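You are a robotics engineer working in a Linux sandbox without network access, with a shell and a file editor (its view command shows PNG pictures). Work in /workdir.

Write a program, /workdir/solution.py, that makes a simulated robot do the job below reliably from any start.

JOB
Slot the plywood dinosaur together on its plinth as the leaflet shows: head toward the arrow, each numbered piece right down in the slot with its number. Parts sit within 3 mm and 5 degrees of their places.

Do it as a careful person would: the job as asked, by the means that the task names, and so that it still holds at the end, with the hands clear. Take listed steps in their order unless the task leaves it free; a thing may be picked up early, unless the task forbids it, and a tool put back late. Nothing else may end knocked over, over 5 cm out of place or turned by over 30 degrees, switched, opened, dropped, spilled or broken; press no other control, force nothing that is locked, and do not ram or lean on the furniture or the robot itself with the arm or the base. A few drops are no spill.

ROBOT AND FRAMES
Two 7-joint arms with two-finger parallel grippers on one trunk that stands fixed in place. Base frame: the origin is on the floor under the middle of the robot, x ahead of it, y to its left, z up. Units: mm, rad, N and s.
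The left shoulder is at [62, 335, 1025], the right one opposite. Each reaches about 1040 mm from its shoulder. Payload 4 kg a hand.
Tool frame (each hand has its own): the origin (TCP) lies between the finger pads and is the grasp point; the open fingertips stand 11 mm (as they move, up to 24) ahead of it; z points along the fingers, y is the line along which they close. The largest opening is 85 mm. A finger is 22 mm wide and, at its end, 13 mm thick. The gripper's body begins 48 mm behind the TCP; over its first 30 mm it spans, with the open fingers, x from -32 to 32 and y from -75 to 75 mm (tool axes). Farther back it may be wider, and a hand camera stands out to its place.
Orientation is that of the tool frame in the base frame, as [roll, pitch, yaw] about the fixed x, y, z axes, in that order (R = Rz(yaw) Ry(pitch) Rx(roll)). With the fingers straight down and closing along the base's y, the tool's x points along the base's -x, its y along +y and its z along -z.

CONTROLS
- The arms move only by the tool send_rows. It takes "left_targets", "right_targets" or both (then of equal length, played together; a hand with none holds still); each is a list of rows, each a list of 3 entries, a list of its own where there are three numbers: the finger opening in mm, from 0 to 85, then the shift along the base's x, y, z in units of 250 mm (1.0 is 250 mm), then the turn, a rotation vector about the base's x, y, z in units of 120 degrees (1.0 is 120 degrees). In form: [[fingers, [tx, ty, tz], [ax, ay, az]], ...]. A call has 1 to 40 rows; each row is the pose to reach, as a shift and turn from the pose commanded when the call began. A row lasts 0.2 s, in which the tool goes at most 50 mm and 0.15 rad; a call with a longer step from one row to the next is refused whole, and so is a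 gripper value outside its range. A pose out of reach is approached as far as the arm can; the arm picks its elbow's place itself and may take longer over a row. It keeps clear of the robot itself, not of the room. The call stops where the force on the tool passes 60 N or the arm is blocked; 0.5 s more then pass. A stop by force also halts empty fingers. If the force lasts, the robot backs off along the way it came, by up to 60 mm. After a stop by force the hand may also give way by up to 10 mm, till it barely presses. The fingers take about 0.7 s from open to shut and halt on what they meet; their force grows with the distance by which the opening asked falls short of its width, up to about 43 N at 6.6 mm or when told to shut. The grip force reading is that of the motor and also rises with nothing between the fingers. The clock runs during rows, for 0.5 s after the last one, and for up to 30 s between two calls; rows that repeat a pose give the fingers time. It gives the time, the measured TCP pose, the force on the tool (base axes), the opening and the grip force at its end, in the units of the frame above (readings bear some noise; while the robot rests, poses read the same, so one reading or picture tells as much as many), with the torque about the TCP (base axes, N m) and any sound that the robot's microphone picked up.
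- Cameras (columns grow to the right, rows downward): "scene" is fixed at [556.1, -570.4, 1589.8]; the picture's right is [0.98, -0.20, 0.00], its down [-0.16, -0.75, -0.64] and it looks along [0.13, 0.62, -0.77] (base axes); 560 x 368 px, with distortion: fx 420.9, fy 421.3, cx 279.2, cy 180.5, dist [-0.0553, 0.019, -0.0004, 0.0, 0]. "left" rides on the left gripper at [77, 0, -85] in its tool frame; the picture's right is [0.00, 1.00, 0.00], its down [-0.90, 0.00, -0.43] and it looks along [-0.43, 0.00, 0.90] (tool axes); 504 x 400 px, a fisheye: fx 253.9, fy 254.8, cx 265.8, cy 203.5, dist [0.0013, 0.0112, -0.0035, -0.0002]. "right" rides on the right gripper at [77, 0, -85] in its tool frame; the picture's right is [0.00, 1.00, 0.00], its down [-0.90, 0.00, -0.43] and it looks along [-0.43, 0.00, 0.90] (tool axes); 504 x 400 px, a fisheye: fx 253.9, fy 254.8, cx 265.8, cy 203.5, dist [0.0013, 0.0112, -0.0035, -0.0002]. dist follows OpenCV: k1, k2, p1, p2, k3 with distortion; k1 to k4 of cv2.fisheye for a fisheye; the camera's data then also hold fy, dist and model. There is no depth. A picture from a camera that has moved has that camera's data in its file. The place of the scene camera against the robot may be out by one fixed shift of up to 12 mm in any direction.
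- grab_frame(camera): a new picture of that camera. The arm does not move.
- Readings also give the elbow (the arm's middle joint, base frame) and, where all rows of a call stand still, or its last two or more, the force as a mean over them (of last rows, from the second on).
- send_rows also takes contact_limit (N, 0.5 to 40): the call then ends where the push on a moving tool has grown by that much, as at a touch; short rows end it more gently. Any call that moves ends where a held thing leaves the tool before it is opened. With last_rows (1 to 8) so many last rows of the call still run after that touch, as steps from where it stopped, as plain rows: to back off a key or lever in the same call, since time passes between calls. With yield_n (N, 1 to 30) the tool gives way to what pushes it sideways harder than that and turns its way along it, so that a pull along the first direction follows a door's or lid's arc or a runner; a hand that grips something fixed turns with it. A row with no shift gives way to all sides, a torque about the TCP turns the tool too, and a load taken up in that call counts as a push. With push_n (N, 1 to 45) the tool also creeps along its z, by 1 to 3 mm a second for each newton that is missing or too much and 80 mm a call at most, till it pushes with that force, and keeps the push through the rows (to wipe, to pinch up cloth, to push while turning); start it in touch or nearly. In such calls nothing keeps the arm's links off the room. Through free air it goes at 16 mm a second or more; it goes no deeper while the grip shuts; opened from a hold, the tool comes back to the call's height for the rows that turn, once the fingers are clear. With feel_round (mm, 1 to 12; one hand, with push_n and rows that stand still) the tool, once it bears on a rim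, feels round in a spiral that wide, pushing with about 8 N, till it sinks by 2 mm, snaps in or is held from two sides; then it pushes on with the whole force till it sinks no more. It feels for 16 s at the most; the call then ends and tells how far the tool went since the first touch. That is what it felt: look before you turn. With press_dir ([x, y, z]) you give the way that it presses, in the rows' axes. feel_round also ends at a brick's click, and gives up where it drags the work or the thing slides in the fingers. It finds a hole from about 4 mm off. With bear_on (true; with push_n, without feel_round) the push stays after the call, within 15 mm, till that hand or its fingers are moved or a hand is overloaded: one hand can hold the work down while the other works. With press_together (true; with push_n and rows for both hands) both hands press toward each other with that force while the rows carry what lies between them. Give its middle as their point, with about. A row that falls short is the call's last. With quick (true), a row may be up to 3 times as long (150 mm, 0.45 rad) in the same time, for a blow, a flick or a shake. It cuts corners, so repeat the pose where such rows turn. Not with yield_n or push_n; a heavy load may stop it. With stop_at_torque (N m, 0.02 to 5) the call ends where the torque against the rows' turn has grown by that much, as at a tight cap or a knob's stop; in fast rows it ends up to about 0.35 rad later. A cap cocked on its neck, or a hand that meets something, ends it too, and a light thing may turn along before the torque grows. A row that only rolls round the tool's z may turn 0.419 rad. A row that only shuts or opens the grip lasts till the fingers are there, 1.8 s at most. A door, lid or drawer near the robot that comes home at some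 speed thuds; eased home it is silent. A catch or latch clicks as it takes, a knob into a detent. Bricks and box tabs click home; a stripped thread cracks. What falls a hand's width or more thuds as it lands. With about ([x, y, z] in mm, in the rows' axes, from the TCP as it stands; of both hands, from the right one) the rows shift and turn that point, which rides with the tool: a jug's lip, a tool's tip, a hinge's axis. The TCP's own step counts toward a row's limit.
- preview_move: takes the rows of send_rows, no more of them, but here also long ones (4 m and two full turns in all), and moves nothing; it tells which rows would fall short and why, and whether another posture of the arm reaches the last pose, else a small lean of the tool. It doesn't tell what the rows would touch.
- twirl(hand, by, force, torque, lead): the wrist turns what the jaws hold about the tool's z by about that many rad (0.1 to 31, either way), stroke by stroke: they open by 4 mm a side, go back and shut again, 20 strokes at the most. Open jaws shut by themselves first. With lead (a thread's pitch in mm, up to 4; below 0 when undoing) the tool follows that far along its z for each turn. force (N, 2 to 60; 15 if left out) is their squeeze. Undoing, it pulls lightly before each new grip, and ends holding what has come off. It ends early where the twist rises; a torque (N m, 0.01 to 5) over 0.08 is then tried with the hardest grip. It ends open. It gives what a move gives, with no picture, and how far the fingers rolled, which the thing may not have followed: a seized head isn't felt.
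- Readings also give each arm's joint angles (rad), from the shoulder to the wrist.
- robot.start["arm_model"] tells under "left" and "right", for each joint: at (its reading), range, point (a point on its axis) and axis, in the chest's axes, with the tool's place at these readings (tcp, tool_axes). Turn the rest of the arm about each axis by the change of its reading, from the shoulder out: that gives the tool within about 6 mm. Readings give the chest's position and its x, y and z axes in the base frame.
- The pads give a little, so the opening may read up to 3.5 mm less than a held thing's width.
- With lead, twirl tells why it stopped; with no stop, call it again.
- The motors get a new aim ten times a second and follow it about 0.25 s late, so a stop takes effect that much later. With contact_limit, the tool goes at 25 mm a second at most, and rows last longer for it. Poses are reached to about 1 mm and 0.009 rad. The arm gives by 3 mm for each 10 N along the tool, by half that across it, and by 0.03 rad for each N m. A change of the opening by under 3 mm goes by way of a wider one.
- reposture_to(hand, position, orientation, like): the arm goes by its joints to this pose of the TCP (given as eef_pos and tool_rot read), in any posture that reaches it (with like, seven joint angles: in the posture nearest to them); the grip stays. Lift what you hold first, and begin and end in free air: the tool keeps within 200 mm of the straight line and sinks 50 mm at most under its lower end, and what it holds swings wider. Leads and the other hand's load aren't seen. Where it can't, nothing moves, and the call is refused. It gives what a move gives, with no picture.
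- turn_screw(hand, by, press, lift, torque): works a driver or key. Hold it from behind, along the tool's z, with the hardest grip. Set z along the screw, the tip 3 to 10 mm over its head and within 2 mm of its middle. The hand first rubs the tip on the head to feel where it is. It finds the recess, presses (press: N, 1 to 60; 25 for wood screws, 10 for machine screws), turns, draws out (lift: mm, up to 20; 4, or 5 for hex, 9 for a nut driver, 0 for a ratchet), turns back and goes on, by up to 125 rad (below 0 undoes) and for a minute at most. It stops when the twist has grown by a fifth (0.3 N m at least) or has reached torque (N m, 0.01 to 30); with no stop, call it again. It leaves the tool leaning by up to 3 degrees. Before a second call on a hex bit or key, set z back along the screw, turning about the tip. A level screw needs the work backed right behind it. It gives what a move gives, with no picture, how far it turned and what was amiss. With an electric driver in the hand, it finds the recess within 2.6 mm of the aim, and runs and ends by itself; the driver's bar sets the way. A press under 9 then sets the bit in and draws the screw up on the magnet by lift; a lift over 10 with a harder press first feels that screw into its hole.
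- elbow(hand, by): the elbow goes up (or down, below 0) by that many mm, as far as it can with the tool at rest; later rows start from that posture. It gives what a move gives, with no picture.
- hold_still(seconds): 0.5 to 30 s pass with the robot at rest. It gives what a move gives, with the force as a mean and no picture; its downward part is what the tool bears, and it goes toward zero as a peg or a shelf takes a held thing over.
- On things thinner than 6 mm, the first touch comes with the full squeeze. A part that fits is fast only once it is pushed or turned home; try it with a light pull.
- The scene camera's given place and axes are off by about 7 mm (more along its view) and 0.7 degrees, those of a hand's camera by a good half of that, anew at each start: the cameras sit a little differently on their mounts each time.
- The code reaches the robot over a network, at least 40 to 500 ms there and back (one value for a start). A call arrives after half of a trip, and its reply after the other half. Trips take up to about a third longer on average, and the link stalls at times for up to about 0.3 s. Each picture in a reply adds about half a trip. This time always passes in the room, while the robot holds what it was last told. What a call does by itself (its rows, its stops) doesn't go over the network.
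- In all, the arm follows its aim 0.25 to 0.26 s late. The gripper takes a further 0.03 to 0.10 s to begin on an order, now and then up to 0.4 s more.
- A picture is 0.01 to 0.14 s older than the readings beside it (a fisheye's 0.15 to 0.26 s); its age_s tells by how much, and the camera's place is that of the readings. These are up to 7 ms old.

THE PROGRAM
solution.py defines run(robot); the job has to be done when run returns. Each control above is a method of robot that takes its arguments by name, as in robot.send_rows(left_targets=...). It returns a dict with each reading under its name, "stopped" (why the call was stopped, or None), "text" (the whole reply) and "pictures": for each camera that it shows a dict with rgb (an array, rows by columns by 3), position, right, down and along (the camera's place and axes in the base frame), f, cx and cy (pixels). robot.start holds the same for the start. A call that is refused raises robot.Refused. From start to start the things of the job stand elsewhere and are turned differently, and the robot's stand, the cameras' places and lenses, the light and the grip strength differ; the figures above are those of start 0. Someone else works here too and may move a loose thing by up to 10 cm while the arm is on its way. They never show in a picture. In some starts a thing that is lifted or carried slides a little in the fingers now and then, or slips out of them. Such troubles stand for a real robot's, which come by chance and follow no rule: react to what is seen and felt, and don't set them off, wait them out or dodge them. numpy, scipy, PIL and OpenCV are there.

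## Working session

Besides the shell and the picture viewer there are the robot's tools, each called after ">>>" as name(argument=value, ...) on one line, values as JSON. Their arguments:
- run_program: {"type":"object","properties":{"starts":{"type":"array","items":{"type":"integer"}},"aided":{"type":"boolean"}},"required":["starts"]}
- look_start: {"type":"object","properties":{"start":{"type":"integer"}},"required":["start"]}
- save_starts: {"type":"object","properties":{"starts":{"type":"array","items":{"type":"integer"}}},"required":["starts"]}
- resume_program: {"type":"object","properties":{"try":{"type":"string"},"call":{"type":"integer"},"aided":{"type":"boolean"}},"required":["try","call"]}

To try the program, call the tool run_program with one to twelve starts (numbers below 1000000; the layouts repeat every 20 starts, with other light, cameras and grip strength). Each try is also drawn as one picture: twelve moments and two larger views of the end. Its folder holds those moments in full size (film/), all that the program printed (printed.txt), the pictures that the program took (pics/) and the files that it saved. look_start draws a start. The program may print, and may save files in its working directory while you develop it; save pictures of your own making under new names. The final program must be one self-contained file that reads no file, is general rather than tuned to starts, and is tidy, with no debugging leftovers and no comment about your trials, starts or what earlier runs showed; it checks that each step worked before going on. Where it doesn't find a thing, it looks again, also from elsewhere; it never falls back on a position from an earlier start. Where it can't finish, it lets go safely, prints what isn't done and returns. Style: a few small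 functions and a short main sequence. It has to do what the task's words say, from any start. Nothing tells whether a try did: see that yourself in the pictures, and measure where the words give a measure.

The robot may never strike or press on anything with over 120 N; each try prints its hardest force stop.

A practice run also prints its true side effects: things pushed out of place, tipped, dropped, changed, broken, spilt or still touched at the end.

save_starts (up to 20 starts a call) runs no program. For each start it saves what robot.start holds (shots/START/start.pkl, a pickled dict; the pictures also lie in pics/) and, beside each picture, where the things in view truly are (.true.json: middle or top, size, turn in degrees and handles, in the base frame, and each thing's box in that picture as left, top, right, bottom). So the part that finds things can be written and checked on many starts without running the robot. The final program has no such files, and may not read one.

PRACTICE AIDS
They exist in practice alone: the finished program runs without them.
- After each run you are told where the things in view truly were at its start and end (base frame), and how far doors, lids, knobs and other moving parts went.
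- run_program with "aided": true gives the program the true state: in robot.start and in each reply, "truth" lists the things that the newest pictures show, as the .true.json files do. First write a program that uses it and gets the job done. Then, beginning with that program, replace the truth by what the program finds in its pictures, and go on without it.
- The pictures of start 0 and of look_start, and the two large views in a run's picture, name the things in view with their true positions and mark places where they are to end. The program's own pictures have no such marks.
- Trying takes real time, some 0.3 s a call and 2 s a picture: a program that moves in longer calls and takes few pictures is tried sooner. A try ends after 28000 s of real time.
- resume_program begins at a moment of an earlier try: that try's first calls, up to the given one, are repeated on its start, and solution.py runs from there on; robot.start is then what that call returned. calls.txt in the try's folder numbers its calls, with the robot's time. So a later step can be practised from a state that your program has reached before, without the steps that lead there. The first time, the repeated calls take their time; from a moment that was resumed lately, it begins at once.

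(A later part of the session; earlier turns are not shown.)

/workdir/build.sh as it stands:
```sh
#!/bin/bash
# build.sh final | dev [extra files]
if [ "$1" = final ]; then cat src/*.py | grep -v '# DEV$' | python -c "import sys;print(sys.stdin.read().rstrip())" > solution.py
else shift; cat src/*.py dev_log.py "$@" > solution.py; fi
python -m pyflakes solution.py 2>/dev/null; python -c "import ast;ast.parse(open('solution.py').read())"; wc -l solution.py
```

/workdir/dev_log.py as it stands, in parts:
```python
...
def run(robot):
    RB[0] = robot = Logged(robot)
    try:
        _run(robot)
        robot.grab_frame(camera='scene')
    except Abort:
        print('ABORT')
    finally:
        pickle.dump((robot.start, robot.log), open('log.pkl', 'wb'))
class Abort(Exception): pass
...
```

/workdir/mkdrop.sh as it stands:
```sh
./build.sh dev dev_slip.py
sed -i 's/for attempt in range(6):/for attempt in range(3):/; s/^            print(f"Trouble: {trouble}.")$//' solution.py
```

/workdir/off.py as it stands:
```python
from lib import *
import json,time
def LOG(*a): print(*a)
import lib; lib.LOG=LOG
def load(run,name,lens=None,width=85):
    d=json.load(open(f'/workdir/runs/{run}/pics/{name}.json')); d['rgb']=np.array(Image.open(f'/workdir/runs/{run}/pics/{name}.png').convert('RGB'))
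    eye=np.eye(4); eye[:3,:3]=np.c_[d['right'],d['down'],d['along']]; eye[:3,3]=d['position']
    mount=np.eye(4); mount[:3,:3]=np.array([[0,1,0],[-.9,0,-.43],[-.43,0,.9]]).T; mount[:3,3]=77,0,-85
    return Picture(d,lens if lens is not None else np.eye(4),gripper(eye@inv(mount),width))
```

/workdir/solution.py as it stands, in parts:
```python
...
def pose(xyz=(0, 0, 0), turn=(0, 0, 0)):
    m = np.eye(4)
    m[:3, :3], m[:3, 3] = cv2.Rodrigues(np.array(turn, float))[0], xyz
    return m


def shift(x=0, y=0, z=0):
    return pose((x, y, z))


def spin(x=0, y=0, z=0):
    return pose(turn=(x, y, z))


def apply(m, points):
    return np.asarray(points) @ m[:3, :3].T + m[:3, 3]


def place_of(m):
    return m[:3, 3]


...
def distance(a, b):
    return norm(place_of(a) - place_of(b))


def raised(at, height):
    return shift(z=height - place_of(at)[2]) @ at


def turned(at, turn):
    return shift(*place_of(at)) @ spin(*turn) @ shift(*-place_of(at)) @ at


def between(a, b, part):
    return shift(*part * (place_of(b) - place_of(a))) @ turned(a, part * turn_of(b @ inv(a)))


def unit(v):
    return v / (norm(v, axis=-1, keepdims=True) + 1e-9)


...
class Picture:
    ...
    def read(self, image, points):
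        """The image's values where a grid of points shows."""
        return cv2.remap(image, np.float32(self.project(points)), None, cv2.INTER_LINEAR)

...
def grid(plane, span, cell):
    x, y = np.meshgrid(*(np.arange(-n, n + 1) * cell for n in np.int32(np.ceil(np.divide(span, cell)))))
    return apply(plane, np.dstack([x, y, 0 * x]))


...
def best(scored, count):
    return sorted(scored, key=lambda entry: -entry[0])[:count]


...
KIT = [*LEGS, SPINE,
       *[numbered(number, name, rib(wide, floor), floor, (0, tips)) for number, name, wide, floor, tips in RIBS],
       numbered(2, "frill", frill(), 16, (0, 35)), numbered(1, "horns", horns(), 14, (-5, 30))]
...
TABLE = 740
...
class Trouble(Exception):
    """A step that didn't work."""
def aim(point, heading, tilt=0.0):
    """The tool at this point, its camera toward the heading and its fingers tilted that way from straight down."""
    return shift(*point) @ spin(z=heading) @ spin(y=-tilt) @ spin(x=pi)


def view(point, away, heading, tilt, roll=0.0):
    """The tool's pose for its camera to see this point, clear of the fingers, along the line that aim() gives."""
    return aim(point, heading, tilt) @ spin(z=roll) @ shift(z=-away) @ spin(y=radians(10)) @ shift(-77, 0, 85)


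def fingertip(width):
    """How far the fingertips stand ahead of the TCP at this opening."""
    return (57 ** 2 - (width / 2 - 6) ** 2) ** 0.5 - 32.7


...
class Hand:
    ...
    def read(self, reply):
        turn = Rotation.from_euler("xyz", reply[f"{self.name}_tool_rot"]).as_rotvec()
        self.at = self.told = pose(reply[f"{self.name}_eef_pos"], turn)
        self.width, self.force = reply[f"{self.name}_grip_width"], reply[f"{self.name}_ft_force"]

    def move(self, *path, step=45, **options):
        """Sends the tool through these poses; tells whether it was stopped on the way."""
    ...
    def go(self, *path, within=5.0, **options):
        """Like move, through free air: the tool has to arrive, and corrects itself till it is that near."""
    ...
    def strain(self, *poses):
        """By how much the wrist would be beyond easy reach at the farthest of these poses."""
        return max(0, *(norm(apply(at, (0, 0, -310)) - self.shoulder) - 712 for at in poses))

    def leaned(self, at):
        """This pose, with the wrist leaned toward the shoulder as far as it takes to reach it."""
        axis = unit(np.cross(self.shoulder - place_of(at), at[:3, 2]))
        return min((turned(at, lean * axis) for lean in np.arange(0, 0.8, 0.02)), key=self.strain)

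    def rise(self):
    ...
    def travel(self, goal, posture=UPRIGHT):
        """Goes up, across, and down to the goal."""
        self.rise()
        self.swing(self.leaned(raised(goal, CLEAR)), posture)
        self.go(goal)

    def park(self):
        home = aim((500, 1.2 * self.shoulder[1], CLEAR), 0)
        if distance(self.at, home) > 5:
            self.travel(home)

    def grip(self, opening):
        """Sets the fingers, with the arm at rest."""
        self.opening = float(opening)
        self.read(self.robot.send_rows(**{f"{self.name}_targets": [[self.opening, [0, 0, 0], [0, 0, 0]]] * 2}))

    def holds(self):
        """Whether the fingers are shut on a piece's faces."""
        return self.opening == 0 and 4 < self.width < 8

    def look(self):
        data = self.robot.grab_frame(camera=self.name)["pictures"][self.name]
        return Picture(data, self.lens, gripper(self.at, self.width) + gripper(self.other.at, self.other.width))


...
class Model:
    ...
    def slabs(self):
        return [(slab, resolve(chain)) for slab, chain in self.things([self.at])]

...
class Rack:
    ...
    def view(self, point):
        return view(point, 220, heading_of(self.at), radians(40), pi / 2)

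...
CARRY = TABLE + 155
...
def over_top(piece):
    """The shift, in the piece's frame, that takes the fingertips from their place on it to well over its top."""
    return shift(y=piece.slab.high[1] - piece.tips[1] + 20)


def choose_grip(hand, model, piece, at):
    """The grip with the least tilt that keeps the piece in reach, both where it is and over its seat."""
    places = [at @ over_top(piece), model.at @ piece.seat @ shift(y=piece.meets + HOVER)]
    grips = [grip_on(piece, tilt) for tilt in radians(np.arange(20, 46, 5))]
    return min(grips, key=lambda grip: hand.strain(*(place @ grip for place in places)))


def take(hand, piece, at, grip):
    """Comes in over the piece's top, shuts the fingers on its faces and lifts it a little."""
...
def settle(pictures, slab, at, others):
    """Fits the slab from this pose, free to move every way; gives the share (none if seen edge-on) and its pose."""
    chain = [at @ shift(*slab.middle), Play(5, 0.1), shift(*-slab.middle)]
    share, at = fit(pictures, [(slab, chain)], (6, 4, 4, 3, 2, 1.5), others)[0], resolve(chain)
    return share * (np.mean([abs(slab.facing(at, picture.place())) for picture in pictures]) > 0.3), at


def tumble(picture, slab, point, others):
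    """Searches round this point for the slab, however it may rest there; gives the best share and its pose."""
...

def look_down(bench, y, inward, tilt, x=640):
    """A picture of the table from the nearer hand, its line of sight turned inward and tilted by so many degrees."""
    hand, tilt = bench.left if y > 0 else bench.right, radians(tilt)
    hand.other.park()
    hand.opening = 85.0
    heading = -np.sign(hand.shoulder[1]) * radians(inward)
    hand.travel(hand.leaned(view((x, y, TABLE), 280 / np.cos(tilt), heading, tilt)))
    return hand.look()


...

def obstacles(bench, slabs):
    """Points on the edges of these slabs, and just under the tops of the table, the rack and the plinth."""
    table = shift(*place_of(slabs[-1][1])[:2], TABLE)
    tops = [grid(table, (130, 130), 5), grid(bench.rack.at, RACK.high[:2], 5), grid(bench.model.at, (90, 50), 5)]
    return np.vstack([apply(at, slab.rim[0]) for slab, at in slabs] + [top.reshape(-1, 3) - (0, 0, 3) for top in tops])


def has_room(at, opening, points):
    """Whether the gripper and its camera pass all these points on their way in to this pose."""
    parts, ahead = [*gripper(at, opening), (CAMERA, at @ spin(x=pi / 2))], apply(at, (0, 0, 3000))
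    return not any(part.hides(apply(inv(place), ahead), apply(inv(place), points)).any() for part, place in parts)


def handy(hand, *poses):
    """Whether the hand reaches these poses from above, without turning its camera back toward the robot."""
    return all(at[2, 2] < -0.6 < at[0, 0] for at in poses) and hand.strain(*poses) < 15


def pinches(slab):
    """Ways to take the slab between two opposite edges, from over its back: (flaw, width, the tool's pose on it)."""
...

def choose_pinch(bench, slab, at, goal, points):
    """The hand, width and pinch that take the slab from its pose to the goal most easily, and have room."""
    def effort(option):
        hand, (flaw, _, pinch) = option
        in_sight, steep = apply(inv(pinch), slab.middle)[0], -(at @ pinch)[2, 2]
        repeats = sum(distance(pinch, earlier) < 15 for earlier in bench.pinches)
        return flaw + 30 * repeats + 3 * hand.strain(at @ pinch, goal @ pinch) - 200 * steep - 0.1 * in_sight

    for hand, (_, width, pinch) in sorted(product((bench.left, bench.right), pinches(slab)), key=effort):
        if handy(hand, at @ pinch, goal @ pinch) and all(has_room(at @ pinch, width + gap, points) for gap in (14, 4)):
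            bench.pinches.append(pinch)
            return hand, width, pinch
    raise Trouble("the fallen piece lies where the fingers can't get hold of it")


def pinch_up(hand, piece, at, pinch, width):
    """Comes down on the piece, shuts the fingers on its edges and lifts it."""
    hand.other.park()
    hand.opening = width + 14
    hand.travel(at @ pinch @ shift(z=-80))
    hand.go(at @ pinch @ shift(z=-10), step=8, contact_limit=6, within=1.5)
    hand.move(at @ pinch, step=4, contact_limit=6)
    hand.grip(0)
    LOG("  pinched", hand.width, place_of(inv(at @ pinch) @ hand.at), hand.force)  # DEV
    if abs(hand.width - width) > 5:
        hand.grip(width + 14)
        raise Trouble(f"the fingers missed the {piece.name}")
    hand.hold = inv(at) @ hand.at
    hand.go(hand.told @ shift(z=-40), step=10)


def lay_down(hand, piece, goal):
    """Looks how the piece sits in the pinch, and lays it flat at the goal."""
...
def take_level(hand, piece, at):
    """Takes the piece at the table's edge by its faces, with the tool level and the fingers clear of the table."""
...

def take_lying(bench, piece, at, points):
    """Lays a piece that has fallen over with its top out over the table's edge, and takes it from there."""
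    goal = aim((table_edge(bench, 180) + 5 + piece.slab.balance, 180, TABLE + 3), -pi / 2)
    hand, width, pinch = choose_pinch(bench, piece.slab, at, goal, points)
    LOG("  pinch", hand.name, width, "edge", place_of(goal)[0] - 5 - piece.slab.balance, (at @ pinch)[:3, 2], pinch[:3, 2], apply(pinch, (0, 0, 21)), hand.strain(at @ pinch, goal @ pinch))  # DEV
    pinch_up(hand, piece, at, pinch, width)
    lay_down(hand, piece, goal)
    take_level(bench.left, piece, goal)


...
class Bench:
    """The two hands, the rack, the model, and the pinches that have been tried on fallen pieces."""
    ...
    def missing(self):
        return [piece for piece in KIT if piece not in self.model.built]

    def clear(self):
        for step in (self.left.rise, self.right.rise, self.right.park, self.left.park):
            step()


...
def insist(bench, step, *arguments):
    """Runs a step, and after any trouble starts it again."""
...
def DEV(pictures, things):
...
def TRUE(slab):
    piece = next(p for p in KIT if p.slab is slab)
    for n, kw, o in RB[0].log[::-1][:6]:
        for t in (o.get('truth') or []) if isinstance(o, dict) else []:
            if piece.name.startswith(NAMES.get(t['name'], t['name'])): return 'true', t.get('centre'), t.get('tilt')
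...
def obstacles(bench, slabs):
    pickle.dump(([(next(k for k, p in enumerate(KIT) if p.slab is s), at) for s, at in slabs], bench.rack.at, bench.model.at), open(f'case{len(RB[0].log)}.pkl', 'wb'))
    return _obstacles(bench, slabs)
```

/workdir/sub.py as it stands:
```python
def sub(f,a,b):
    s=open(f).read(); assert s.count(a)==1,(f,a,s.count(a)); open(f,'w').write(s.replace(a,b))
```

View /workdir/v/faces.png

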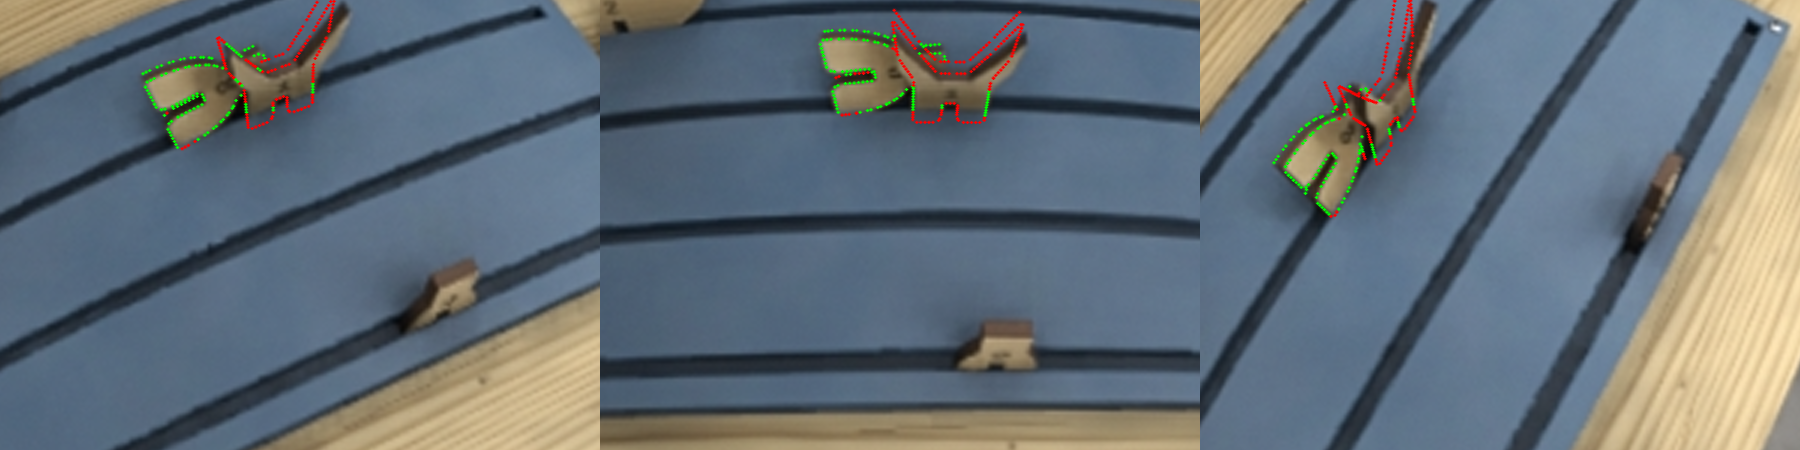

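```bash
cd /workdir; cat > e5.py <<'E'
from sub import sub
import re
D,G,H=['src/'+n+'.py' for n in 'd_hands g_fallen h_job'.split()]
sub(D,'''        """By how much the wrist would be beyond easy reach at the farthest of these poses."""
        return max(0, *(norm(apply(at, (0, 0, -310)) - self.shoulder) - 712 for at in poses))
''','''        """By how much the wrist would be too far from the shoulder, or too near it, at the worst of these poses."""
        spans = [norm(apply(at, (0, 0, -310)) - self.shoulder) for at in poses]
        return max(0, max(spans) - 712, 260 - min(spans))
''')
sub(D,'''        """This pose, with the wrist leaned toward the shoulder as far as it takes to reach it."""
        axis = unit(np.cross(self.shoulder - place_of(at), at[:3, 2]))
        return min((turned(at, lean * axis) for lean in np.arange(0, 0.8, 0.02)), key=self.strain)
''','''        """This pose, with the wrist leaned toward or from the shoulder as far as it takes to reach it."""
        axis = unit(np.cross(self.shoulder - place_of(at), at[:3, 2]))
        leans = sorted(0.02 * np.arange(-39, 40), key=abs)
        return min((turned(at, lean * axis) for lean in leans), key=self.strain)
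''')
s=open(G).read()
a=s.index('def look_down'); b=s.index('def obstacles')
s=s[:a]+'''def look_down(hand, point, inward, tilt, away):
    """A picture of this point of the table, the line of sight turned inward and tilted by so many degrees."""
    hand.other.park()
    hand.opening, heading = 85.0, -np.sign(hand.shoulder[1]) * radians(inward)
    hand.travel(hand.leaned(view((*point, TABLE), away, heading, radians(tilt))))
    return hand.look()


def find_fallen(bench, slab, others):
    """Searches the table strip by strip, from several sides; a find has to hold in two more pictures."""
    strips = [(bench.left, y) for y in (0, -120, 120, 240, -240)] + [(bench.right, y) for y in (-240, -360, -480, -120)]
    finds = [(0.35, None)]
    for (inward, *slant), (hand, y) in product([(25, 25, 310), (85, 35, 340), (0, 45, 280)], strips):
        y += place_of(bench.rack.at)[1]
        picture = look_down(hand, (640, y), inward, *slant)
        share, at = best([tumble(picture, slab, (x, y, TABLE), others) for x in (560, 670, 780)], 1)[0]
        LOG("  tumble", hand.name, y, inward, share, apply(at, slab.middle), at[2, :3])  # DEV
        if share > 0.3:
            pictures = [look_down(hand, (640, y), inward + turn, *slant) for turn in (-25, 30)]
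            finds.append(settle([picture, *pictures], slab, at, others))
            share, at = finds[-1]  # DEV
            DEV([picture, *pictures], [(slab, [at])])  # DEV
            if share > 0.3: LOG("  FOUND?", share, apply(at, slab.middle), at[2, :3], TRUE(slab))  # DEV
            if finds[-1][0] > 0.55:
                break
    return best(finds, 1)[0][1]


def table_edge(hand, y):
    """The x at which the table's wood begins."""
    picture, points = look_down(hand, (520, y), 0, 0, 280), grid(shift(490, y, TABLE), (60, 40), 0.5)
    return points[0, np.argmax(np.gradient(picture.read(picture.channels[..., 1], points).mean(0))), 0]


'''+s[b:]
a=s.index('def choose_pinch'); b=s.index('def pinch_up')
s=s[:a]+'''def clasps(slab):
    """Ways to take the slab by its faces, anywhere round its edge: (flaw, width, the tool's pose on it)."""
    for (point, out), turn, side in product(list(zip(*slab.rim))[::2], (-0.6, -0.3, 0, 0.3, 0.6), (0, pi)):
        jaws = pose(point, (0, 0, np.arctan2(-out[0], out[1]) + turn)) @ spin(y=side) @ spin(x=pi / 2)
        yield 0.5 * norm(apply(jaws, (0, 0, 30)) - slab.middle), slab.thick, jaws @ shift(z=15 - fingertip(slab.thick))


def choose_pinch(bench, slab, ways, places, points):
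    """The hand, width and pinch that take the slab most easily from the first of these places to the last, or None."""
    def effort(option):
        hand, (flaw, _, pinch) = option
        poses, in_sight = [at @ pinch for at in places], apply(inv(pinch), slab.middle)[0]
        repeats = sum(distance(pinch, earlier) < 15 for earlier in bench.pinches)
        return flaw + 30 * repeats + 3 * hand.strain(*poses) + 200 * poses[0][2, 2] - 0.1 * in_sight

    for hand, (_, width, pinch) in sorted(product((bench.left, bench.right), ways), key=effort):
        poses = [at @ pinch for at in places]
        if handy(hand, *poses) and all(has_room(poses[0], width + gap, points) for gap in (14, 4)):
            bench.pinches.append(pinch)
            LOG("  pinch", hand.name, width, poses[0][:3, 2], pinch[:3, 2], apply(pinch, (0, 0, 21)), hand.strain(*poses))  # DEV
            return hand, width, pinch


'''+s[b:]
s=s.replace('def pinch_up(hand, piece, at, pinch, width):\n    """Comes down on the piece, shuts the fingers on its edges and lifts it."""','def pinch_up(piece, at, hand, width, pinch):\n    """Comes down on the piece, shuts the fingers on it and lifts it."""')
a=s.index('def take_lying')
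s=s[:a]+'''def take_standing(bench, piece, found, points):
    """Takes the piece as it would from its groove, if it stands so that this can be done; tells whether it did."""
    hand = bench.left
    for at in (found, found @ spin(y=pi)):
        grip, hand.opening = choose_grip(hand, bench.model, piece, at), 26.0
        if handy(hand, at @ grip) and has_room(at @ grip, hand.opening, points):
            hand.other.park()
            hand.travel(at @ over_top(piece) @ grip)
            take(hand, piece, at, grip)
            return True
    return False


def take_lying(bench, piece, at, points):
    """Lays the piece with its top out over the table's edge, and takes it from there; tells whether it could."""
    goal = aim((table_edge(bench.left, 180) + 5 + piece.slab.balance, 180, TABLE + 3), -pi / 2)
    choice = choose_pinch(bench, piece.slab, pinches(piece.slab), [at, goal], points)
    if choice:
        pinch_up(piece, at, *choice)
        lay_down(choice[0], piece, goal)
        take_level(bench.left, piece, goal)
    return bool(choice)


def tip_over(bench, piece, at, points, others):
    """Takes the piece anyhow, sets it down aslant where there is most room, and lets it sink onto its face."""
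    choice = choose_pinch(bench, piece.slab, [*pinches(piece.slab), *clasps(piece.slab)], [at], points)
    if not choice:
        raise Trouble(f"the fingers can't get hold of the fallen {piece.name}")
    pinch_up(piece, at, *choice)
    hand, edges = choice[0], np.vstack([apply(place, slab.rim[0]) for slab, place in others])
    spots = grid(bench.rack.at @ shift(10, -150), (60, 260), 20).reshape(-1, 3)
    goals = [aim(spot, 0) @ spin(x=-0.35 * np.sign(hand.shoulder[1])) for spot in spots]
    goal = max(goals, key=lambda goal: norm((edges - place_of(goal))[:, :2], axis=1).min() - 5 * hand.strain(goal))
    hand.travel(shift(z=140) @ goal)
    hand.move(goal, step=10, contact_limit=3)
    LOG("  pinch tip", place_of(goal), place_of(hand.at), goal[:3, 2], hand.width)  # DEV
    hand.grip(hand.width + 18)
    hand.go(hand.told @ shift(z=-80), step=15)


def recover(bench, piece):
    """Takes up a piece that is in no groove, however it stands or lies; tells whether it was found."""
    racked = [other for other in bench.missing() if other is not piece and other in bench.rack.spots]
    others = bench.model.slabs() + [(other.slab, bench.rack.spots[other]) for other in racked]
    found = find_fallen(bench, piece.slab, others[1:])
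    if found is None:
        return False
    at = found if found[2, 2] < 0 else found @ spin(y=pi)
    points = obstacles(bench, [*others[1:], (piece.slab, at)])
    if not take_standing(bench, piece, at, points) and not take_lying(bench, piece, at, points):
        tip_over(bench, piece, at, points, others)
        raise Trouble(f"the {piece.name} had to be laid flat first")
    bench.left.park()
    return True


'''
open(G,'w').write(s)
E
python e5.py; ./build.sh final; awk 'length>120 {print FILENAME": "FNR": "length}' solution.py
cat > x5.py <<'E'
from off import *
class R: start=pickle.load(open('shots/17/start.pkl','rb'))
b=Bench(R); b.rack.at=shift(671,125,755); b.model.at=shift(629,-156,758)@spin(z=radians(-136)); b.model.built=KIT[:8]
at,h=pickle.load(open('case205.pkl','rb'))
stand=lambda x,y: shift(x,y,746)@spin(z=-pi/2)@spin(x=pi/2)
others=b.model.slabs()+[(KIT[11].slab,stand(699,96)),(KIT[10].slab,stand(755,243)),(KIT[9].slab,stand(587,83))]
slab=KIT[8].slab; pts=obstacles(b,[*others[1:],(slab,at)])
t=time.time(); c=choose_pinch(b,slab,[*pinches(slab),*clasps(slab)],[at],pts); print(time.time()-t, at@c[2])
print((aim((600,0,755),0)@spin(x=-.35))[:3,2])
slab=KIT[1].slab; at=shift(755,-49,827)@spin(z=radians(85))@spin(x=-pi/2); b.model.at=shift(625,-56,758)@spin(z=radians(-134)); b.model.built=KIT[:1]; b.rack.at=shift(671,225,755)
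pts=obstacles(b,[*b.model.slabs()[1:],(slab,at)]); b.pinches=[]
t=time.time(); c=choose_pinch(b,slab,[*pinches(slab),*clasps(slab)],[at],pts); print(time.time()-t, at@c[2])
E
python x5.py
```

```text
1152 solution.py
  pinch left 6.0 [-0.21 -0.56 -0.8 ] [-0.89  0.46 -0.  ] [ 8.93 14.49 -0.  ] 2.8249314318633196
0.4986884593963623 [[  0.11  -0.97  -0.21 711.15]
 [ -0.83   0.03  -0.56 142.57]
 [  0.55   0.24  -0.8  796.64]
 [  0.     0.     0.     1.  ]]
[ 0.   -0.34 -0.94]
  pinch right 6.0 [ 0.03  0.29 -0.96] [ 0.3   0.96 -0.  ] [-19.19  23.25  -0.  ] 0
1.1630682945251465 [[  0.08   1.     0.03 752.79]
 [  0.95  -0.09   0.29 -74.3 ]
 [  0.3   -0.    -0.96 823.81]
 [  0.     0.     0.     1.  ]]
```

```bash
cd /workdir; cat > dev_slip.py <<'E'
_carry = carry
RNG = [None]; DONE = set(); FORCE = [False]
def carry(hand, seat):
    k = len(BENCH[0].model.built) + len(SKIPPED)
    rng = RNG[0]; skip = k in DONE or rng.random() > (0.6 if k != 2 else 0)
    DONE.add(k)
    if skip: return _carry(hand, seat)
    up = hand.leaned(raised(hand.told @ inv(hand.hold), CARRY) @ hand.hold); over = hand.leaned(raised(seat, CARRY) @ hand.hold)
    u = rng.uniform(0.1, 2)
    if u < 1: hand.go(between(hand.told, up, u))
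    else: hand.go(up); hand.go(between(up, over, u - 1))
    FORCE[0] = rng.random() < PFORCE
    LOG('DROP', KIT[k].name, u, place_of(hand.at), FORCE[0])
    hand.grip(12); hand.grip(0)
    raise Trouble('')
PFORCE = 0.5
_standing, _lying, _tip, _tumble = take_standing, take_lying, tip_over, tumble
def take_standing(*a): return not FORCE[0] and _standing(*a)
def take_lying(*a): return not FORCE[0] and _lying(*a)
def tip_over(*a):
    FORCE[0] = False
    return _tip(*a)
def tumble(picture, slab, point, others):
    t = TRUE(slab)
    if t is None or max(abs(np.subtract(t[1], point)[:2])) > 100: return 0, shift(*point)
    return _tumble(picture, slab, point, others)
BENCH = [None]; SKIPPED = []
def _run(robot):
    RNG[0] = np.random.default_rng(int(robot.start['pictures']['scene']['rgb'].sum()))
    BENCH[0] = bench = Bench(robot)
    bench.missing = lambda: [p for p in KIT if p not in bench.model.built and p not in SKIPPED]
    insist(bench, set_up)
    LOG('LENS', bench.left.lens.tolist(), bench.right.lens.tolist())
    for piece in KIT:
        bench.pinches = []
        try: insist(bench, build_in, piece)
        except Trouble:
            robot.grab_frame(camera='scene'); LOG('FAILED', piece.name, TRUE(piece.slab)); SKIPPED.append(piece); bench.clear()
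            if len(SKIPPED) > 2 or bench.left.holds() or KIT.index(piece) < 3: return
    print([p.name for p in SKIPPED])
E
sed -i 's/range(3):\//range(4):\//' mkdrop.sh; sed -i "s/        pickle.dump((robot.start, robot.log), open('log.pkl', 'wb'))/        pickle.dump((robot.start, [(n, kw, {k: v for k, v in o.items() if k != 'pictures'} if isinstance(o, dict) else o) for n, kw, o in robot.log]), open('log.pkl', 'wb'))/" dev_log.py; ./mkdrop.sh; grep -n "for attempt" solution.py
```

```text
1281 solution.py
1145:    for attempt in range(4):
```

>>> run_program(starts=[42,43,44], aided=true)

```text
start 42: the program ran to its end; ended at 5645 s after 2774 calls; force stops 0; side effects: none; picture: runs/032_start42/film.png
truly, at the start (base frame, mm): model plinth middle [706.0, -144.0, 749.0], turned 62.0 degrees; fore leg piece middle [755.0, 229.0, 790.0], turned -90.0 degrees; hind leg piece middle [755.0, 117.0, 790.0], turned -90.0 degrees; dinosaur spine middle [643.0, 225.0, 772.0], turned -90.0 degrees; horn piece middle [699.0, 196.0, 779.0], turned -90.0 degrees; neck frill middle [755.0, 343.0, 780.0], turned -90.0 degrees; shoulder rib middle [587.0, 109.0, 776.0], turned -90.0 degrees; chest rib middle [699.0, 347.0, 781.0], turned -90.0 degrees; belly rib middle [699.0, 111.0, 785.0], turned -90.0 degrees; flank rib middle [587.0, 347.0, 778.0], turned -90.0 degrees; loin rib middle [587.0, 255.0, 773.0], turned -90.0 degrees; large tail bone middle [699.0, 257.0, 769.0], turned -90.0 degrees; small tail bone middle [587.0, 183.0, 767.0], turned -90.0 degrees; green plug middle [562.0, 516.0, 746.0], turned 180.0 degrees; planet gear middle [596.0, -380.0, 747.0], turned -90.0 degrees; blue plug middle [605.0, 538.0, 746.0], turned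 180.0 degrees
truly, at the end (base frame, mm): model plinth middle [624.0, -66.0, 749.0], turned -135.0 degrees; fore leg piece middle [669.0, -21.0, 789.0], turned -45.0 degrees; hind leg piece middle [580.0, -110.0, 789.0], turned -45.0 degrees; dinosaur spine middle [623.0, -66.0, 824.0], turned -135.0 degrees; horn piece middle [699.0, 196.0, 779.0], turned -90.0 degrees; neck frill middle [755.0, 343.0, 780.0], turned -90.0 degrees; shoulder rib middle [654.0, -36.0, 830.0], turned -45.0 degrees; chest rib middle [639.0, -51.0, 828.0], turned -45.0 degrees; belly rib middle [624.0, -66.0, 826.0], turned -45.0 degrees; flank rib middle [609.0, -81.0, 831.0], turned -45.0 degrees; loin rib middle [595.0, -96.0, 833.0], turned -45.0 degrees; large tail bone middle [558.0, -133.0, 837.0], turned -45.0 degrees; small tail bone middle [587.0, 184.0, 758.0], turned -92.0 degrees; planet gear middle [596.0, -380.0, 747.0], turned -90.0 degrees; green plug middle [562.0, 516.0, 746.0], turned 180.0 degrees; ring gear middle [611.0, -500.0, 747.0], turned -90.0 degrees

start 43: the program ran to its end; ended at 1752 s after 821 calls; force stops 0; side effects: tri fore on the floor; picture: runs/032_start43/film.png
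truly, at the start (base frame, mm): model plinth middle [653.0, -310.0, 749.0], turned -23.0 degrees; fore leg piece middle [755.0, 129.0, 790.0], turned -90.0 degrees; hind leg piece middle [755.0, 17.0, 790.0], turned -90.0 degrees; dinosaur spine middle [643.0, 125.0, 772.0], turned -90.0 degrees; horn piece middle [699.0, 96.0, 779.0], turned -90.0 degrees; neck frill middle [755.0, 243.0, 780.0], turned -90.0 degrees; shoulder rib middle [587.0, 9.0, 776.0], turned -90.0 degrees; chest rib middle [699.0, 247.0, 781.0], turned -90.0 degrees; belly rib middle [699.0, 11.0, 785.0], turned -90.0 degrees; flank rib middle [587.0, 247.0, 778.0], turned -90.0 degrees; loin rib middle [587.0, 155.0, 773.0], turned -90.0 degrees; large tail bone middle [699.0, 157.0, 769.0], turned -90.0 degrees; small tail bone middle [587.0, 83.0, 767.0], turned -90.0 degrees; green plug middle [562.0, 416.0, 746.0], turned 180.0 degrees; blue plug middle [605.0, 438.0, 746.0], turned 180.0 degrees; yellow plug middle [691.0, 406.0, 746.0], turned 180.0 degrees
truly, at the end (base frame, mm): model plinth middle [627.0, -162.0, 749.0], turned -130.0 degrees; fore leg piece middle [531.0, -27.0, 3.0], turned 21.0 degrees; hind leg piece middle [755.0, 17.0, 790.0], turned -90.0 degrees; dinosaur spine middle [643.0, 125.0, 772.0], turned -90.0 degrees; horn piece middle [699.0, 96.0, 779.0], turned -90.0 degrees; neck frill middle [755.0, 243.0, 780.0], turned -90.0 degrees; shoulder rib middle [587.0, 9.0, 776.0], turned -90.0 degrees; chest rib middle [699.0, 247.0, 781.0], turned -90.0 degrees; belly rib middle [699.0, 11.0, 785.0], turned -90.0 degrees; flank rib middle [587.0, 247.0, 778.0], turned -90.0 degrees; loin rib middle [587.0, 155.0, 773.0], turned -90.0 degrees; large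 tail bone middle [699.0, 157.0, 769.0], turned -90.0 degrees; small tail bone middle [587.0, 83.0, 767.0], turned -91.0 degrees; green plug middle [562.0, 416.0, 746.0], turned 180.0 degrees; blue plug middle [605.0, 438.0, 746.0], turned 180.0 degrees; planet gear middle [596.0, -480.0, 747.0], turned -90.0 degrees

start 44: the program ran to its end; ended at 2323 s after 974 calls; force stops 0; side effects: tri hind on the floor; picture: runs/032_start44/film.png
truly, at the start (base frame, mm): model plinth middle [733.0, -311.0, 749.0], turned -168.0 degrees; fore leg piece middle [755.0, 79.0, 790.0], turned -90.0 degrees; hind leg piece middle [755.0, -33.0, 790.0], turned -90.0 degrees; dinosaur spine middle [643.0, 75.0, 772.0], turned -90.0 degrees; horn piece middle [699.0, 46.0, 779.0], turned -90.0 degrees; neck frill middle [755.0, 193.0, 780.0], turned -90.0 degrees; shoulder rib middle [587.0, -41.0, 776.0], turned -90.0 degrees; chest rib middle [699.0, 197.0, 781.0], turned -90.0 degrees; belly rib middle [699.0, -39.0, 785.0], turned -90.0 degrees; flank rib middle [587.0, 197.0, 778.0], turned -90.0 degrees; loin rib middle [587.0, 105.0, 773.0], turned -90.0 degrees; large tail bone middle [699.0, 107.0, 769.0], turned -90.0 degrees; small tail bone middle [587.0, 33.0, 767.0], turned -90.0 degrees; planet gear middle [596.0, -530.0, 747.0], turned -90.0 degrees; green plug middle [562.0, 366.0, 746.0], turned 180.0 degrees; planet gear middle [681.0, -535.0, 747.0], turned -83.0 degrees
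truly, at the end (base frame, mm): model plinth middle [624.0, -209.0, 749.0], turned -133.0 degrees; fore leg piece middle [667.0, -163.0, 789.0], turned -43.0 degrees; hind leg piece middle [504.0, 474.0, 40.0], turned -90.0 degrees; dinosaur spine middle [643.0, 75.0, 772.0], turned -90.0 degrees; horn piece middle [699.0, 46.0, 779.0], turned -91.0 degrees; neck frill middle [755.0, 195.0, 780.0], turned -91.0 degrees; shoulder rib middle [582.0, -41.0, 776.0], turned -90.0 degrees; chest rib middle [699.0, 197.0, 781.0], turned -90.0 degrees; belly rib middle [705.0, -43.0, 784.0], turned -90.0 degrees; flank rib middle [587.0, 197.0, 778.0], turned -90.0 degrees; loin rib middle [587.0, 105.0, 773.0], turned -90.0 degrees; large tail bone middle [699.0, 107.0, 769.0], turned -90.0 degrees; small tail bone middle [587.0, 33.0, 767.0], turned -90.0 degrees; green plug middle [562.0, 366.0, 746.0], turned 180.0 degrees; blue plug middle [605.0, 388.0, 746.0], turned 180.0 degrees; red plug middle [648.0, 402.0, 746.0], turned 180.0 degrees
```

```bash
cd /workdir && ls && cat rec.sh && ./rec.sh 032_start42 032_start43 032_start44 2>&1 | head -150
```

```text
base.py
build.sh
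cal0.py
cal17R.npy
case205.pkl
dev_drop.py
dev_giveup.py
dev_level.py
dev_log.py
dev_resume.py
dev_slip.py
e1.py
e2.py
e3.py
e4.py
e5.py
fits.py
ik.py
j1.py
lg.py
lib.py
mkdrop.sh
moved.py
mv.py
off.py
old
pics
pics.py
rec.sh
runs
shape0.py
shape1.py
shape2.py
shape3.py
shape4.py
shape5.py
sheet.py
shots
showposes.pkl
solution.py
src
start0
sub.py
t1.py
t2.py
t3.py
t4.py
t5.py
t6.py
tab.py
v
views.pkl
x1.py
x2.py
x3.py
x4.py
x5.py
for d in "$@"; do echo == $d; sed -n '/DROP/,$p' runs/$d/dev.txt | grep -E "DROP|FOUND|pinch|lies|TROUBLE .{6}|BUG|FAILED|REFUSED|! left |! right " | grep -v "TROUBLE dropped" | sed 's/hand out of reach, approached as far as the arm can//' | cut -c1-150 | awk '!/!/ || !seen[$3 $9 $10 $11]++'; done
== 032_start42
182 DROP fore legs 1.08 [748.  218.8 978.4] False
203    REFUSED reposture_to it found no way there; nothing moved
234   FOUND? 0.87 [705.38 268.07 757.23] [-0.02  0.   -1.  ] ('true', [705.0, 268.0, 758.0], 90)
238   pinch left 62.09 [ 0.   -0.25 -0.97] [ 0.02 -0.25  0.97] [ 0.2  47.52  5.33] 0
245   pinched 63.2 [-1.57  0.32 -4.48] [0.3, 0.7, 6.2]
250   in pinch 0.47 [3.16 2.4  0.  ] [-0.   -0.    4.08]
259   lies [515.67 180.   743.  ] ('true', [516.0, 179.0, 743.0], 90)
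297 DROP hind legs 1.97 [575.2 -98.7 978.1] True
414   FOUND? 0.51 [ 555.1  -135.83  760.6 ] [-0.   -0.37 -0.93] ('true', [555.0, -136.0, 760.0], 113)
426    REFUSED reposture_to it found no way there; nothing moved
428    REFUSED reposture_to it found no way there; nothing moved
430    REFUSED reposture_to it found no way there; nothing moved
432    REFUSED reposture_to it found no way there; nothing moved
434    REFUSED reposture_to it found no way there; nothing moved
452    REFUSED reposture_to it found no way there; nothing moved
454    REFUSED reposture_to it found no way there; nothing moved
456    REFUSED reposture_to it found no way there; nothing moved
458    REFUSED reposture_to it found no way there; nothing moved
460    REFUSED reposture_to it found no way there; nothing moved
469    REFUSED reposture_to it found no way there; nothing moved
471    REFUSED reposture_to it found no way there; nothing moved
473    REFUSED reposture_to it found no way there; nothing moved
475    REFUSED reposture_to it found no way there; nothing moved
477    REFUSED reposture_to it found no way there; nothing moved
487    REFUSED reposture_to it found no way there; nothing moved
489    REFUSED reposture_to it found no way there; nothing moved
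491    REFUSED reposture_to it found no way there; nothing moved
493    REFUSED reposture_to it found no way there; nothing moved
495    REFUSED reposture_to it found no way there; nothing moved
503   FOUND? 0.43 [ 555.07 -135.01  759.12] [-0.01 -0.39  0.92] ('true', [555.0, -136.0, 760.0], 113)
505    REFUSED reposture_to it found no way there; nothing moved
507    REFUSED reposture_to it found no way there; nothing moved
509    REFUSED reposture_to it found no way there; nothing moved
511    REFUSED reposture_to it found no way there; nothing moved
513    REFUSED reposture_to it found no way there; nothing moved
521   pinch left 12.13 [-0.03 -0.13 -0.99] [0.07 0.47 0.88] [-30.02   5.73  -0.26] 0
529   pinched 0.0 [ 0.71 -0.67  0.21] [-0.4, 0.1, -0.2]
530 TROUBLE 'the fingers missed the hind legs')
643   FOUND? 0.47 [ 560.68 -145.79  759.69] [-0.05 -0.32  0.95] ('true', [560.0, -146.0, 759.0], 109)
655    REFUSED reposture_to it found no way there; nothing moved
657    REFUSED reposture_to it found no way there; nothing moved
659    REFUSED reposture_to it found no way there; nothing moved
661    REFUSED reposture_to it found no way there; nothing moved
663    REFUSED reposture_to it found no way there; nothing moved
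681    REFUSED reposture_to it found no way there; nothing moved
683    REFUSED reposture_to it found no way there; nothing moved
685    REFUSED reposture_to it found no way there; nothing moved
687    REFUSED reposture_to it found no way there; nothing moved
689    REFUSED reposture_to it found no way there; nothing moved
697    REFUSED reposture_to it found no way there; nothing moved
699    REFUSED reposture_to it found no way there; nothing moved
701    REFUSED reposture_to it found no way there; nothing moved
703    REFUSED reposture_to it found no way there; nothing moved
705    REFUSED reposture_to it found no way there; nothing moved
715    REFUSED reposture_to it found no way there; nothing moved
717    REFUSED reposture_to it found no way there; nothing moved
719    REFUSED reposture_to it found no way there; nothing moved
721    REFUSED reposture_to it found no way there; nothing moved
723    REFUSED reposture_to it found no way there; nothing moved
731   FOUND? 0.48 [ 559.78 -144.87  758.76] [-0.05 -0.33  0.94] ('true', [560.0, -146.0, 759.0], 109)
734    REFUSED reposture_to it found no way there; nothing moved
736    REFUSED reposture_to it found no way there; nothing moved
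738    REFUSED reposture_to it found no way there; nothing moved
740    REFUSED reposture_to it found no way there; nothing moved
742    REFUSED reposture_to it found no way there; nothing moved
756   pinch left 64.0 [ 0.09  0.04 -1.  ] [-0.    0.25  0.97] [-0.   89.23  3.81] 0
763   pinched 64.0 [ 1.59 -0.13  0.23] [-0.6, -0.3, -0.3]
769   in pinch 0.62 [ 1.25  0.34 -0.  ] [ 0.   -0.    1.22]
778   lies [518.71 180.   743.  ] ('true', [520.0, 180.0, 743.0], 90)
926 DROP belly rib (5) 0.65 [699.5 120.7 927.7] True
980   FOUND? 0.88 [705.6  134.69 759.05] [ 0.01 -0.01 -1.  ] ('true', [706.0, 134.0, 758.0], 90)
980   pinch left 27.96 [ 0.11  0.21 -0.97] [-0.23  0.08  0.97] [12.64 46.38  0.25] 0
986   pinched 28.8 [-0.43 -0.32 -1.58] [-1.4, 0.1, 5.2]
991   pinch tip [641. 115. 755.] [640.3 115.3 792. ] [ 0.   -0.34 -0.94] 28.8
993 TROUBLE 'the belly rib (5) had to be laid flat first')
1043   FOUND? 0.89 [647.89  93.79 759.88] [-0.02  0.    1.  ] ('true', [649.0, 93.0, 758.0], 90)
1047   pinch left 16.1 [-0.08 -0.23 -0.97] [-0.03 -0.25  0.97] [ 0.01 70.83 -0.25] 0
1053   pinched 0.0 [ 0.29 -1.96 -6.56] [-0.9, 0.4, 0.6]
1054 TROUBLE 'the fingers missed the belly rib (5)')
1104   FOUND? 0.87 [676.45 121.53 759.77] [ 0.01 -0.   -1.  ] ('true', [677.0, 121.0, 758.0], 90)
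1109   pinch left 11.11 [ 0.11  0.22 -0.97] [-0.    0.25  0.97] [39.17  5.43 -0.29] 0
1115   pinched 11.4 [ 1.61  0.31 -1.31] [0.8, -0.1, 3.3]
1121   in pinch 0.8 [0.47 3.5  0.  ] [-0.   -0.   -7.63]
1129   lies [510.51 180.   743.  ] ('true', [509.0, 180.0, 743.0], 90)
1171 TROUBLE 'the left hand was stopped on its way')
1301    REFUSED reposture_to it found no way there; nothing moved
1303    REFUSED reposture_to it found no way there; nothing moved
1305    REFUSED reposture_to it found no way there; nothing moved
1307    REFUSED reposture_to it found no way there; nothing moved
1309    REFUSED reposture_to it found no way there; nothing moved
1327    REFUSED reposture_to it found no way there; nothing moved
1329    REFUSED reposture_to it found no way there; nothing moved
1331    REFUSED reposture_to it found no way there; nothing moved
1333    REFUSED reposture_to it found no way there; nothing moved
1335    REFUSED reposture_to it found no way there; nothing moved
1341    REFUSED reposture_to it found no way there; nothing moved
1343    REFUSED reposture_to it found no way there; nothing moved
1345    REFUSED reposture_to it found no way there; nothing moved
1347    REFUSED reposture_to it found no way there; nothing moved
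1349    REFUSED reposture_to it found no way there; nothing moved
1361    REFUSED reposture_to it found no way there; nothing moved
1363    REFUSED reposture_to it found no way there; nothing moved
1365    REFUSED reposture_to it found no way there; nothing moved
1367    REFUSED reposture_to it found no way there; nothing moved
1369    REFUSED reposture_to it found no way there; nothing moved
1375    REFUSED reposture_to it found no way there; nothing moved
1377    REFUSED reposture_to it found no way there; nothing moved
1379    REFUSED reposture_to it found no way there; nothing moved
1381    REFUSED reposture_to it found no way there; nothing moved
1383    REFUSED reposture_to it found no way there; nothing moved
1398    REFUSED reposture_to it found no way there; nothing moved
1400    REFUSED reposture_to it found no way there; nothing moved
1402    REFUSED reposture_to it found no way there; nothing moved
1404    REFUSED reposture_to it found no way there; nothing moved
1406    REFUSED reposture_to it found no way there; nothing moved
1424 TROUBLE "the model or the flank rib (6) isn't where it should be")
1560    REFUSED reposture_to it found no way there; nothing moved
1562    REFUSED reposture_to it found no way there; nothing moved
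1564    REFUSED reposture_to it found no way there; nothing moved
1566    REFUSED reposture_to it found no way there; nothing moved
1568    REFUSED reposture_to it found no way there; nothing moved
1586    REFUSED reposture_to it found no way there; nothing moved
1588    REFUSED reposture_to it found no way there; nothing moved
1590    REFUSED reposture_to it found no way there; nothing moved
1592    REFUSED reposture_to it found no way there; nothing moved
1594    REFUSED reposture_to it found no way there; nothing moved
1602    REFUSED reposture_to it found no way there; nothing moved
1604    REFUSED reposture_to it found no way there; nothing moved
1606    REFUSED reposture_to it found no way there; nothing moved
1608    REFUSED reposture_to it found no way there; nothing moved
1610    REFUSED reposture_to it found no way there; nothing moved
1617    REFUSED reposture_to it found no way there; nothing moved
1619    REFUSED reposture_to it found no way there; nothing moved
1621    REFUSED reposture_to it found no way there; nothing moved
1623    REFUSED reposture_to it found no way there; nothing moved
1625    REFUSED reposture_to it found no way there; nothing moved
1639    REFUSED reposture_to it found no way there; nothing moved
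1641    REFUSED reposture_to it found no way there; nothing moved
1643    REFUSED reposture_to it found no way there; nothing moved
1645    REFUSED reposture_to it found no way there; nothing moved
1647    REFUSED reposture_to it found no way there; nothing moved
1665 TROUBLE "the model or the flank rib (6) isn't where it should be")
1800    REFUSED reposture_to it found no way there; nothing moved
1802    REFUSED reposture_to it found no way there; nothing moved
1804    REFUSED reposture_to it found no way there; nothing moved
1806    REFUSED reposture_to it found no way there; nothing moved
1808    REFUSED reposture_to it found no way there; nothing moved
1826    REFUSED reposture_to it found no way there; nothing moved
1828    REFUSED reposture_to it found no way there; nothing moved
```

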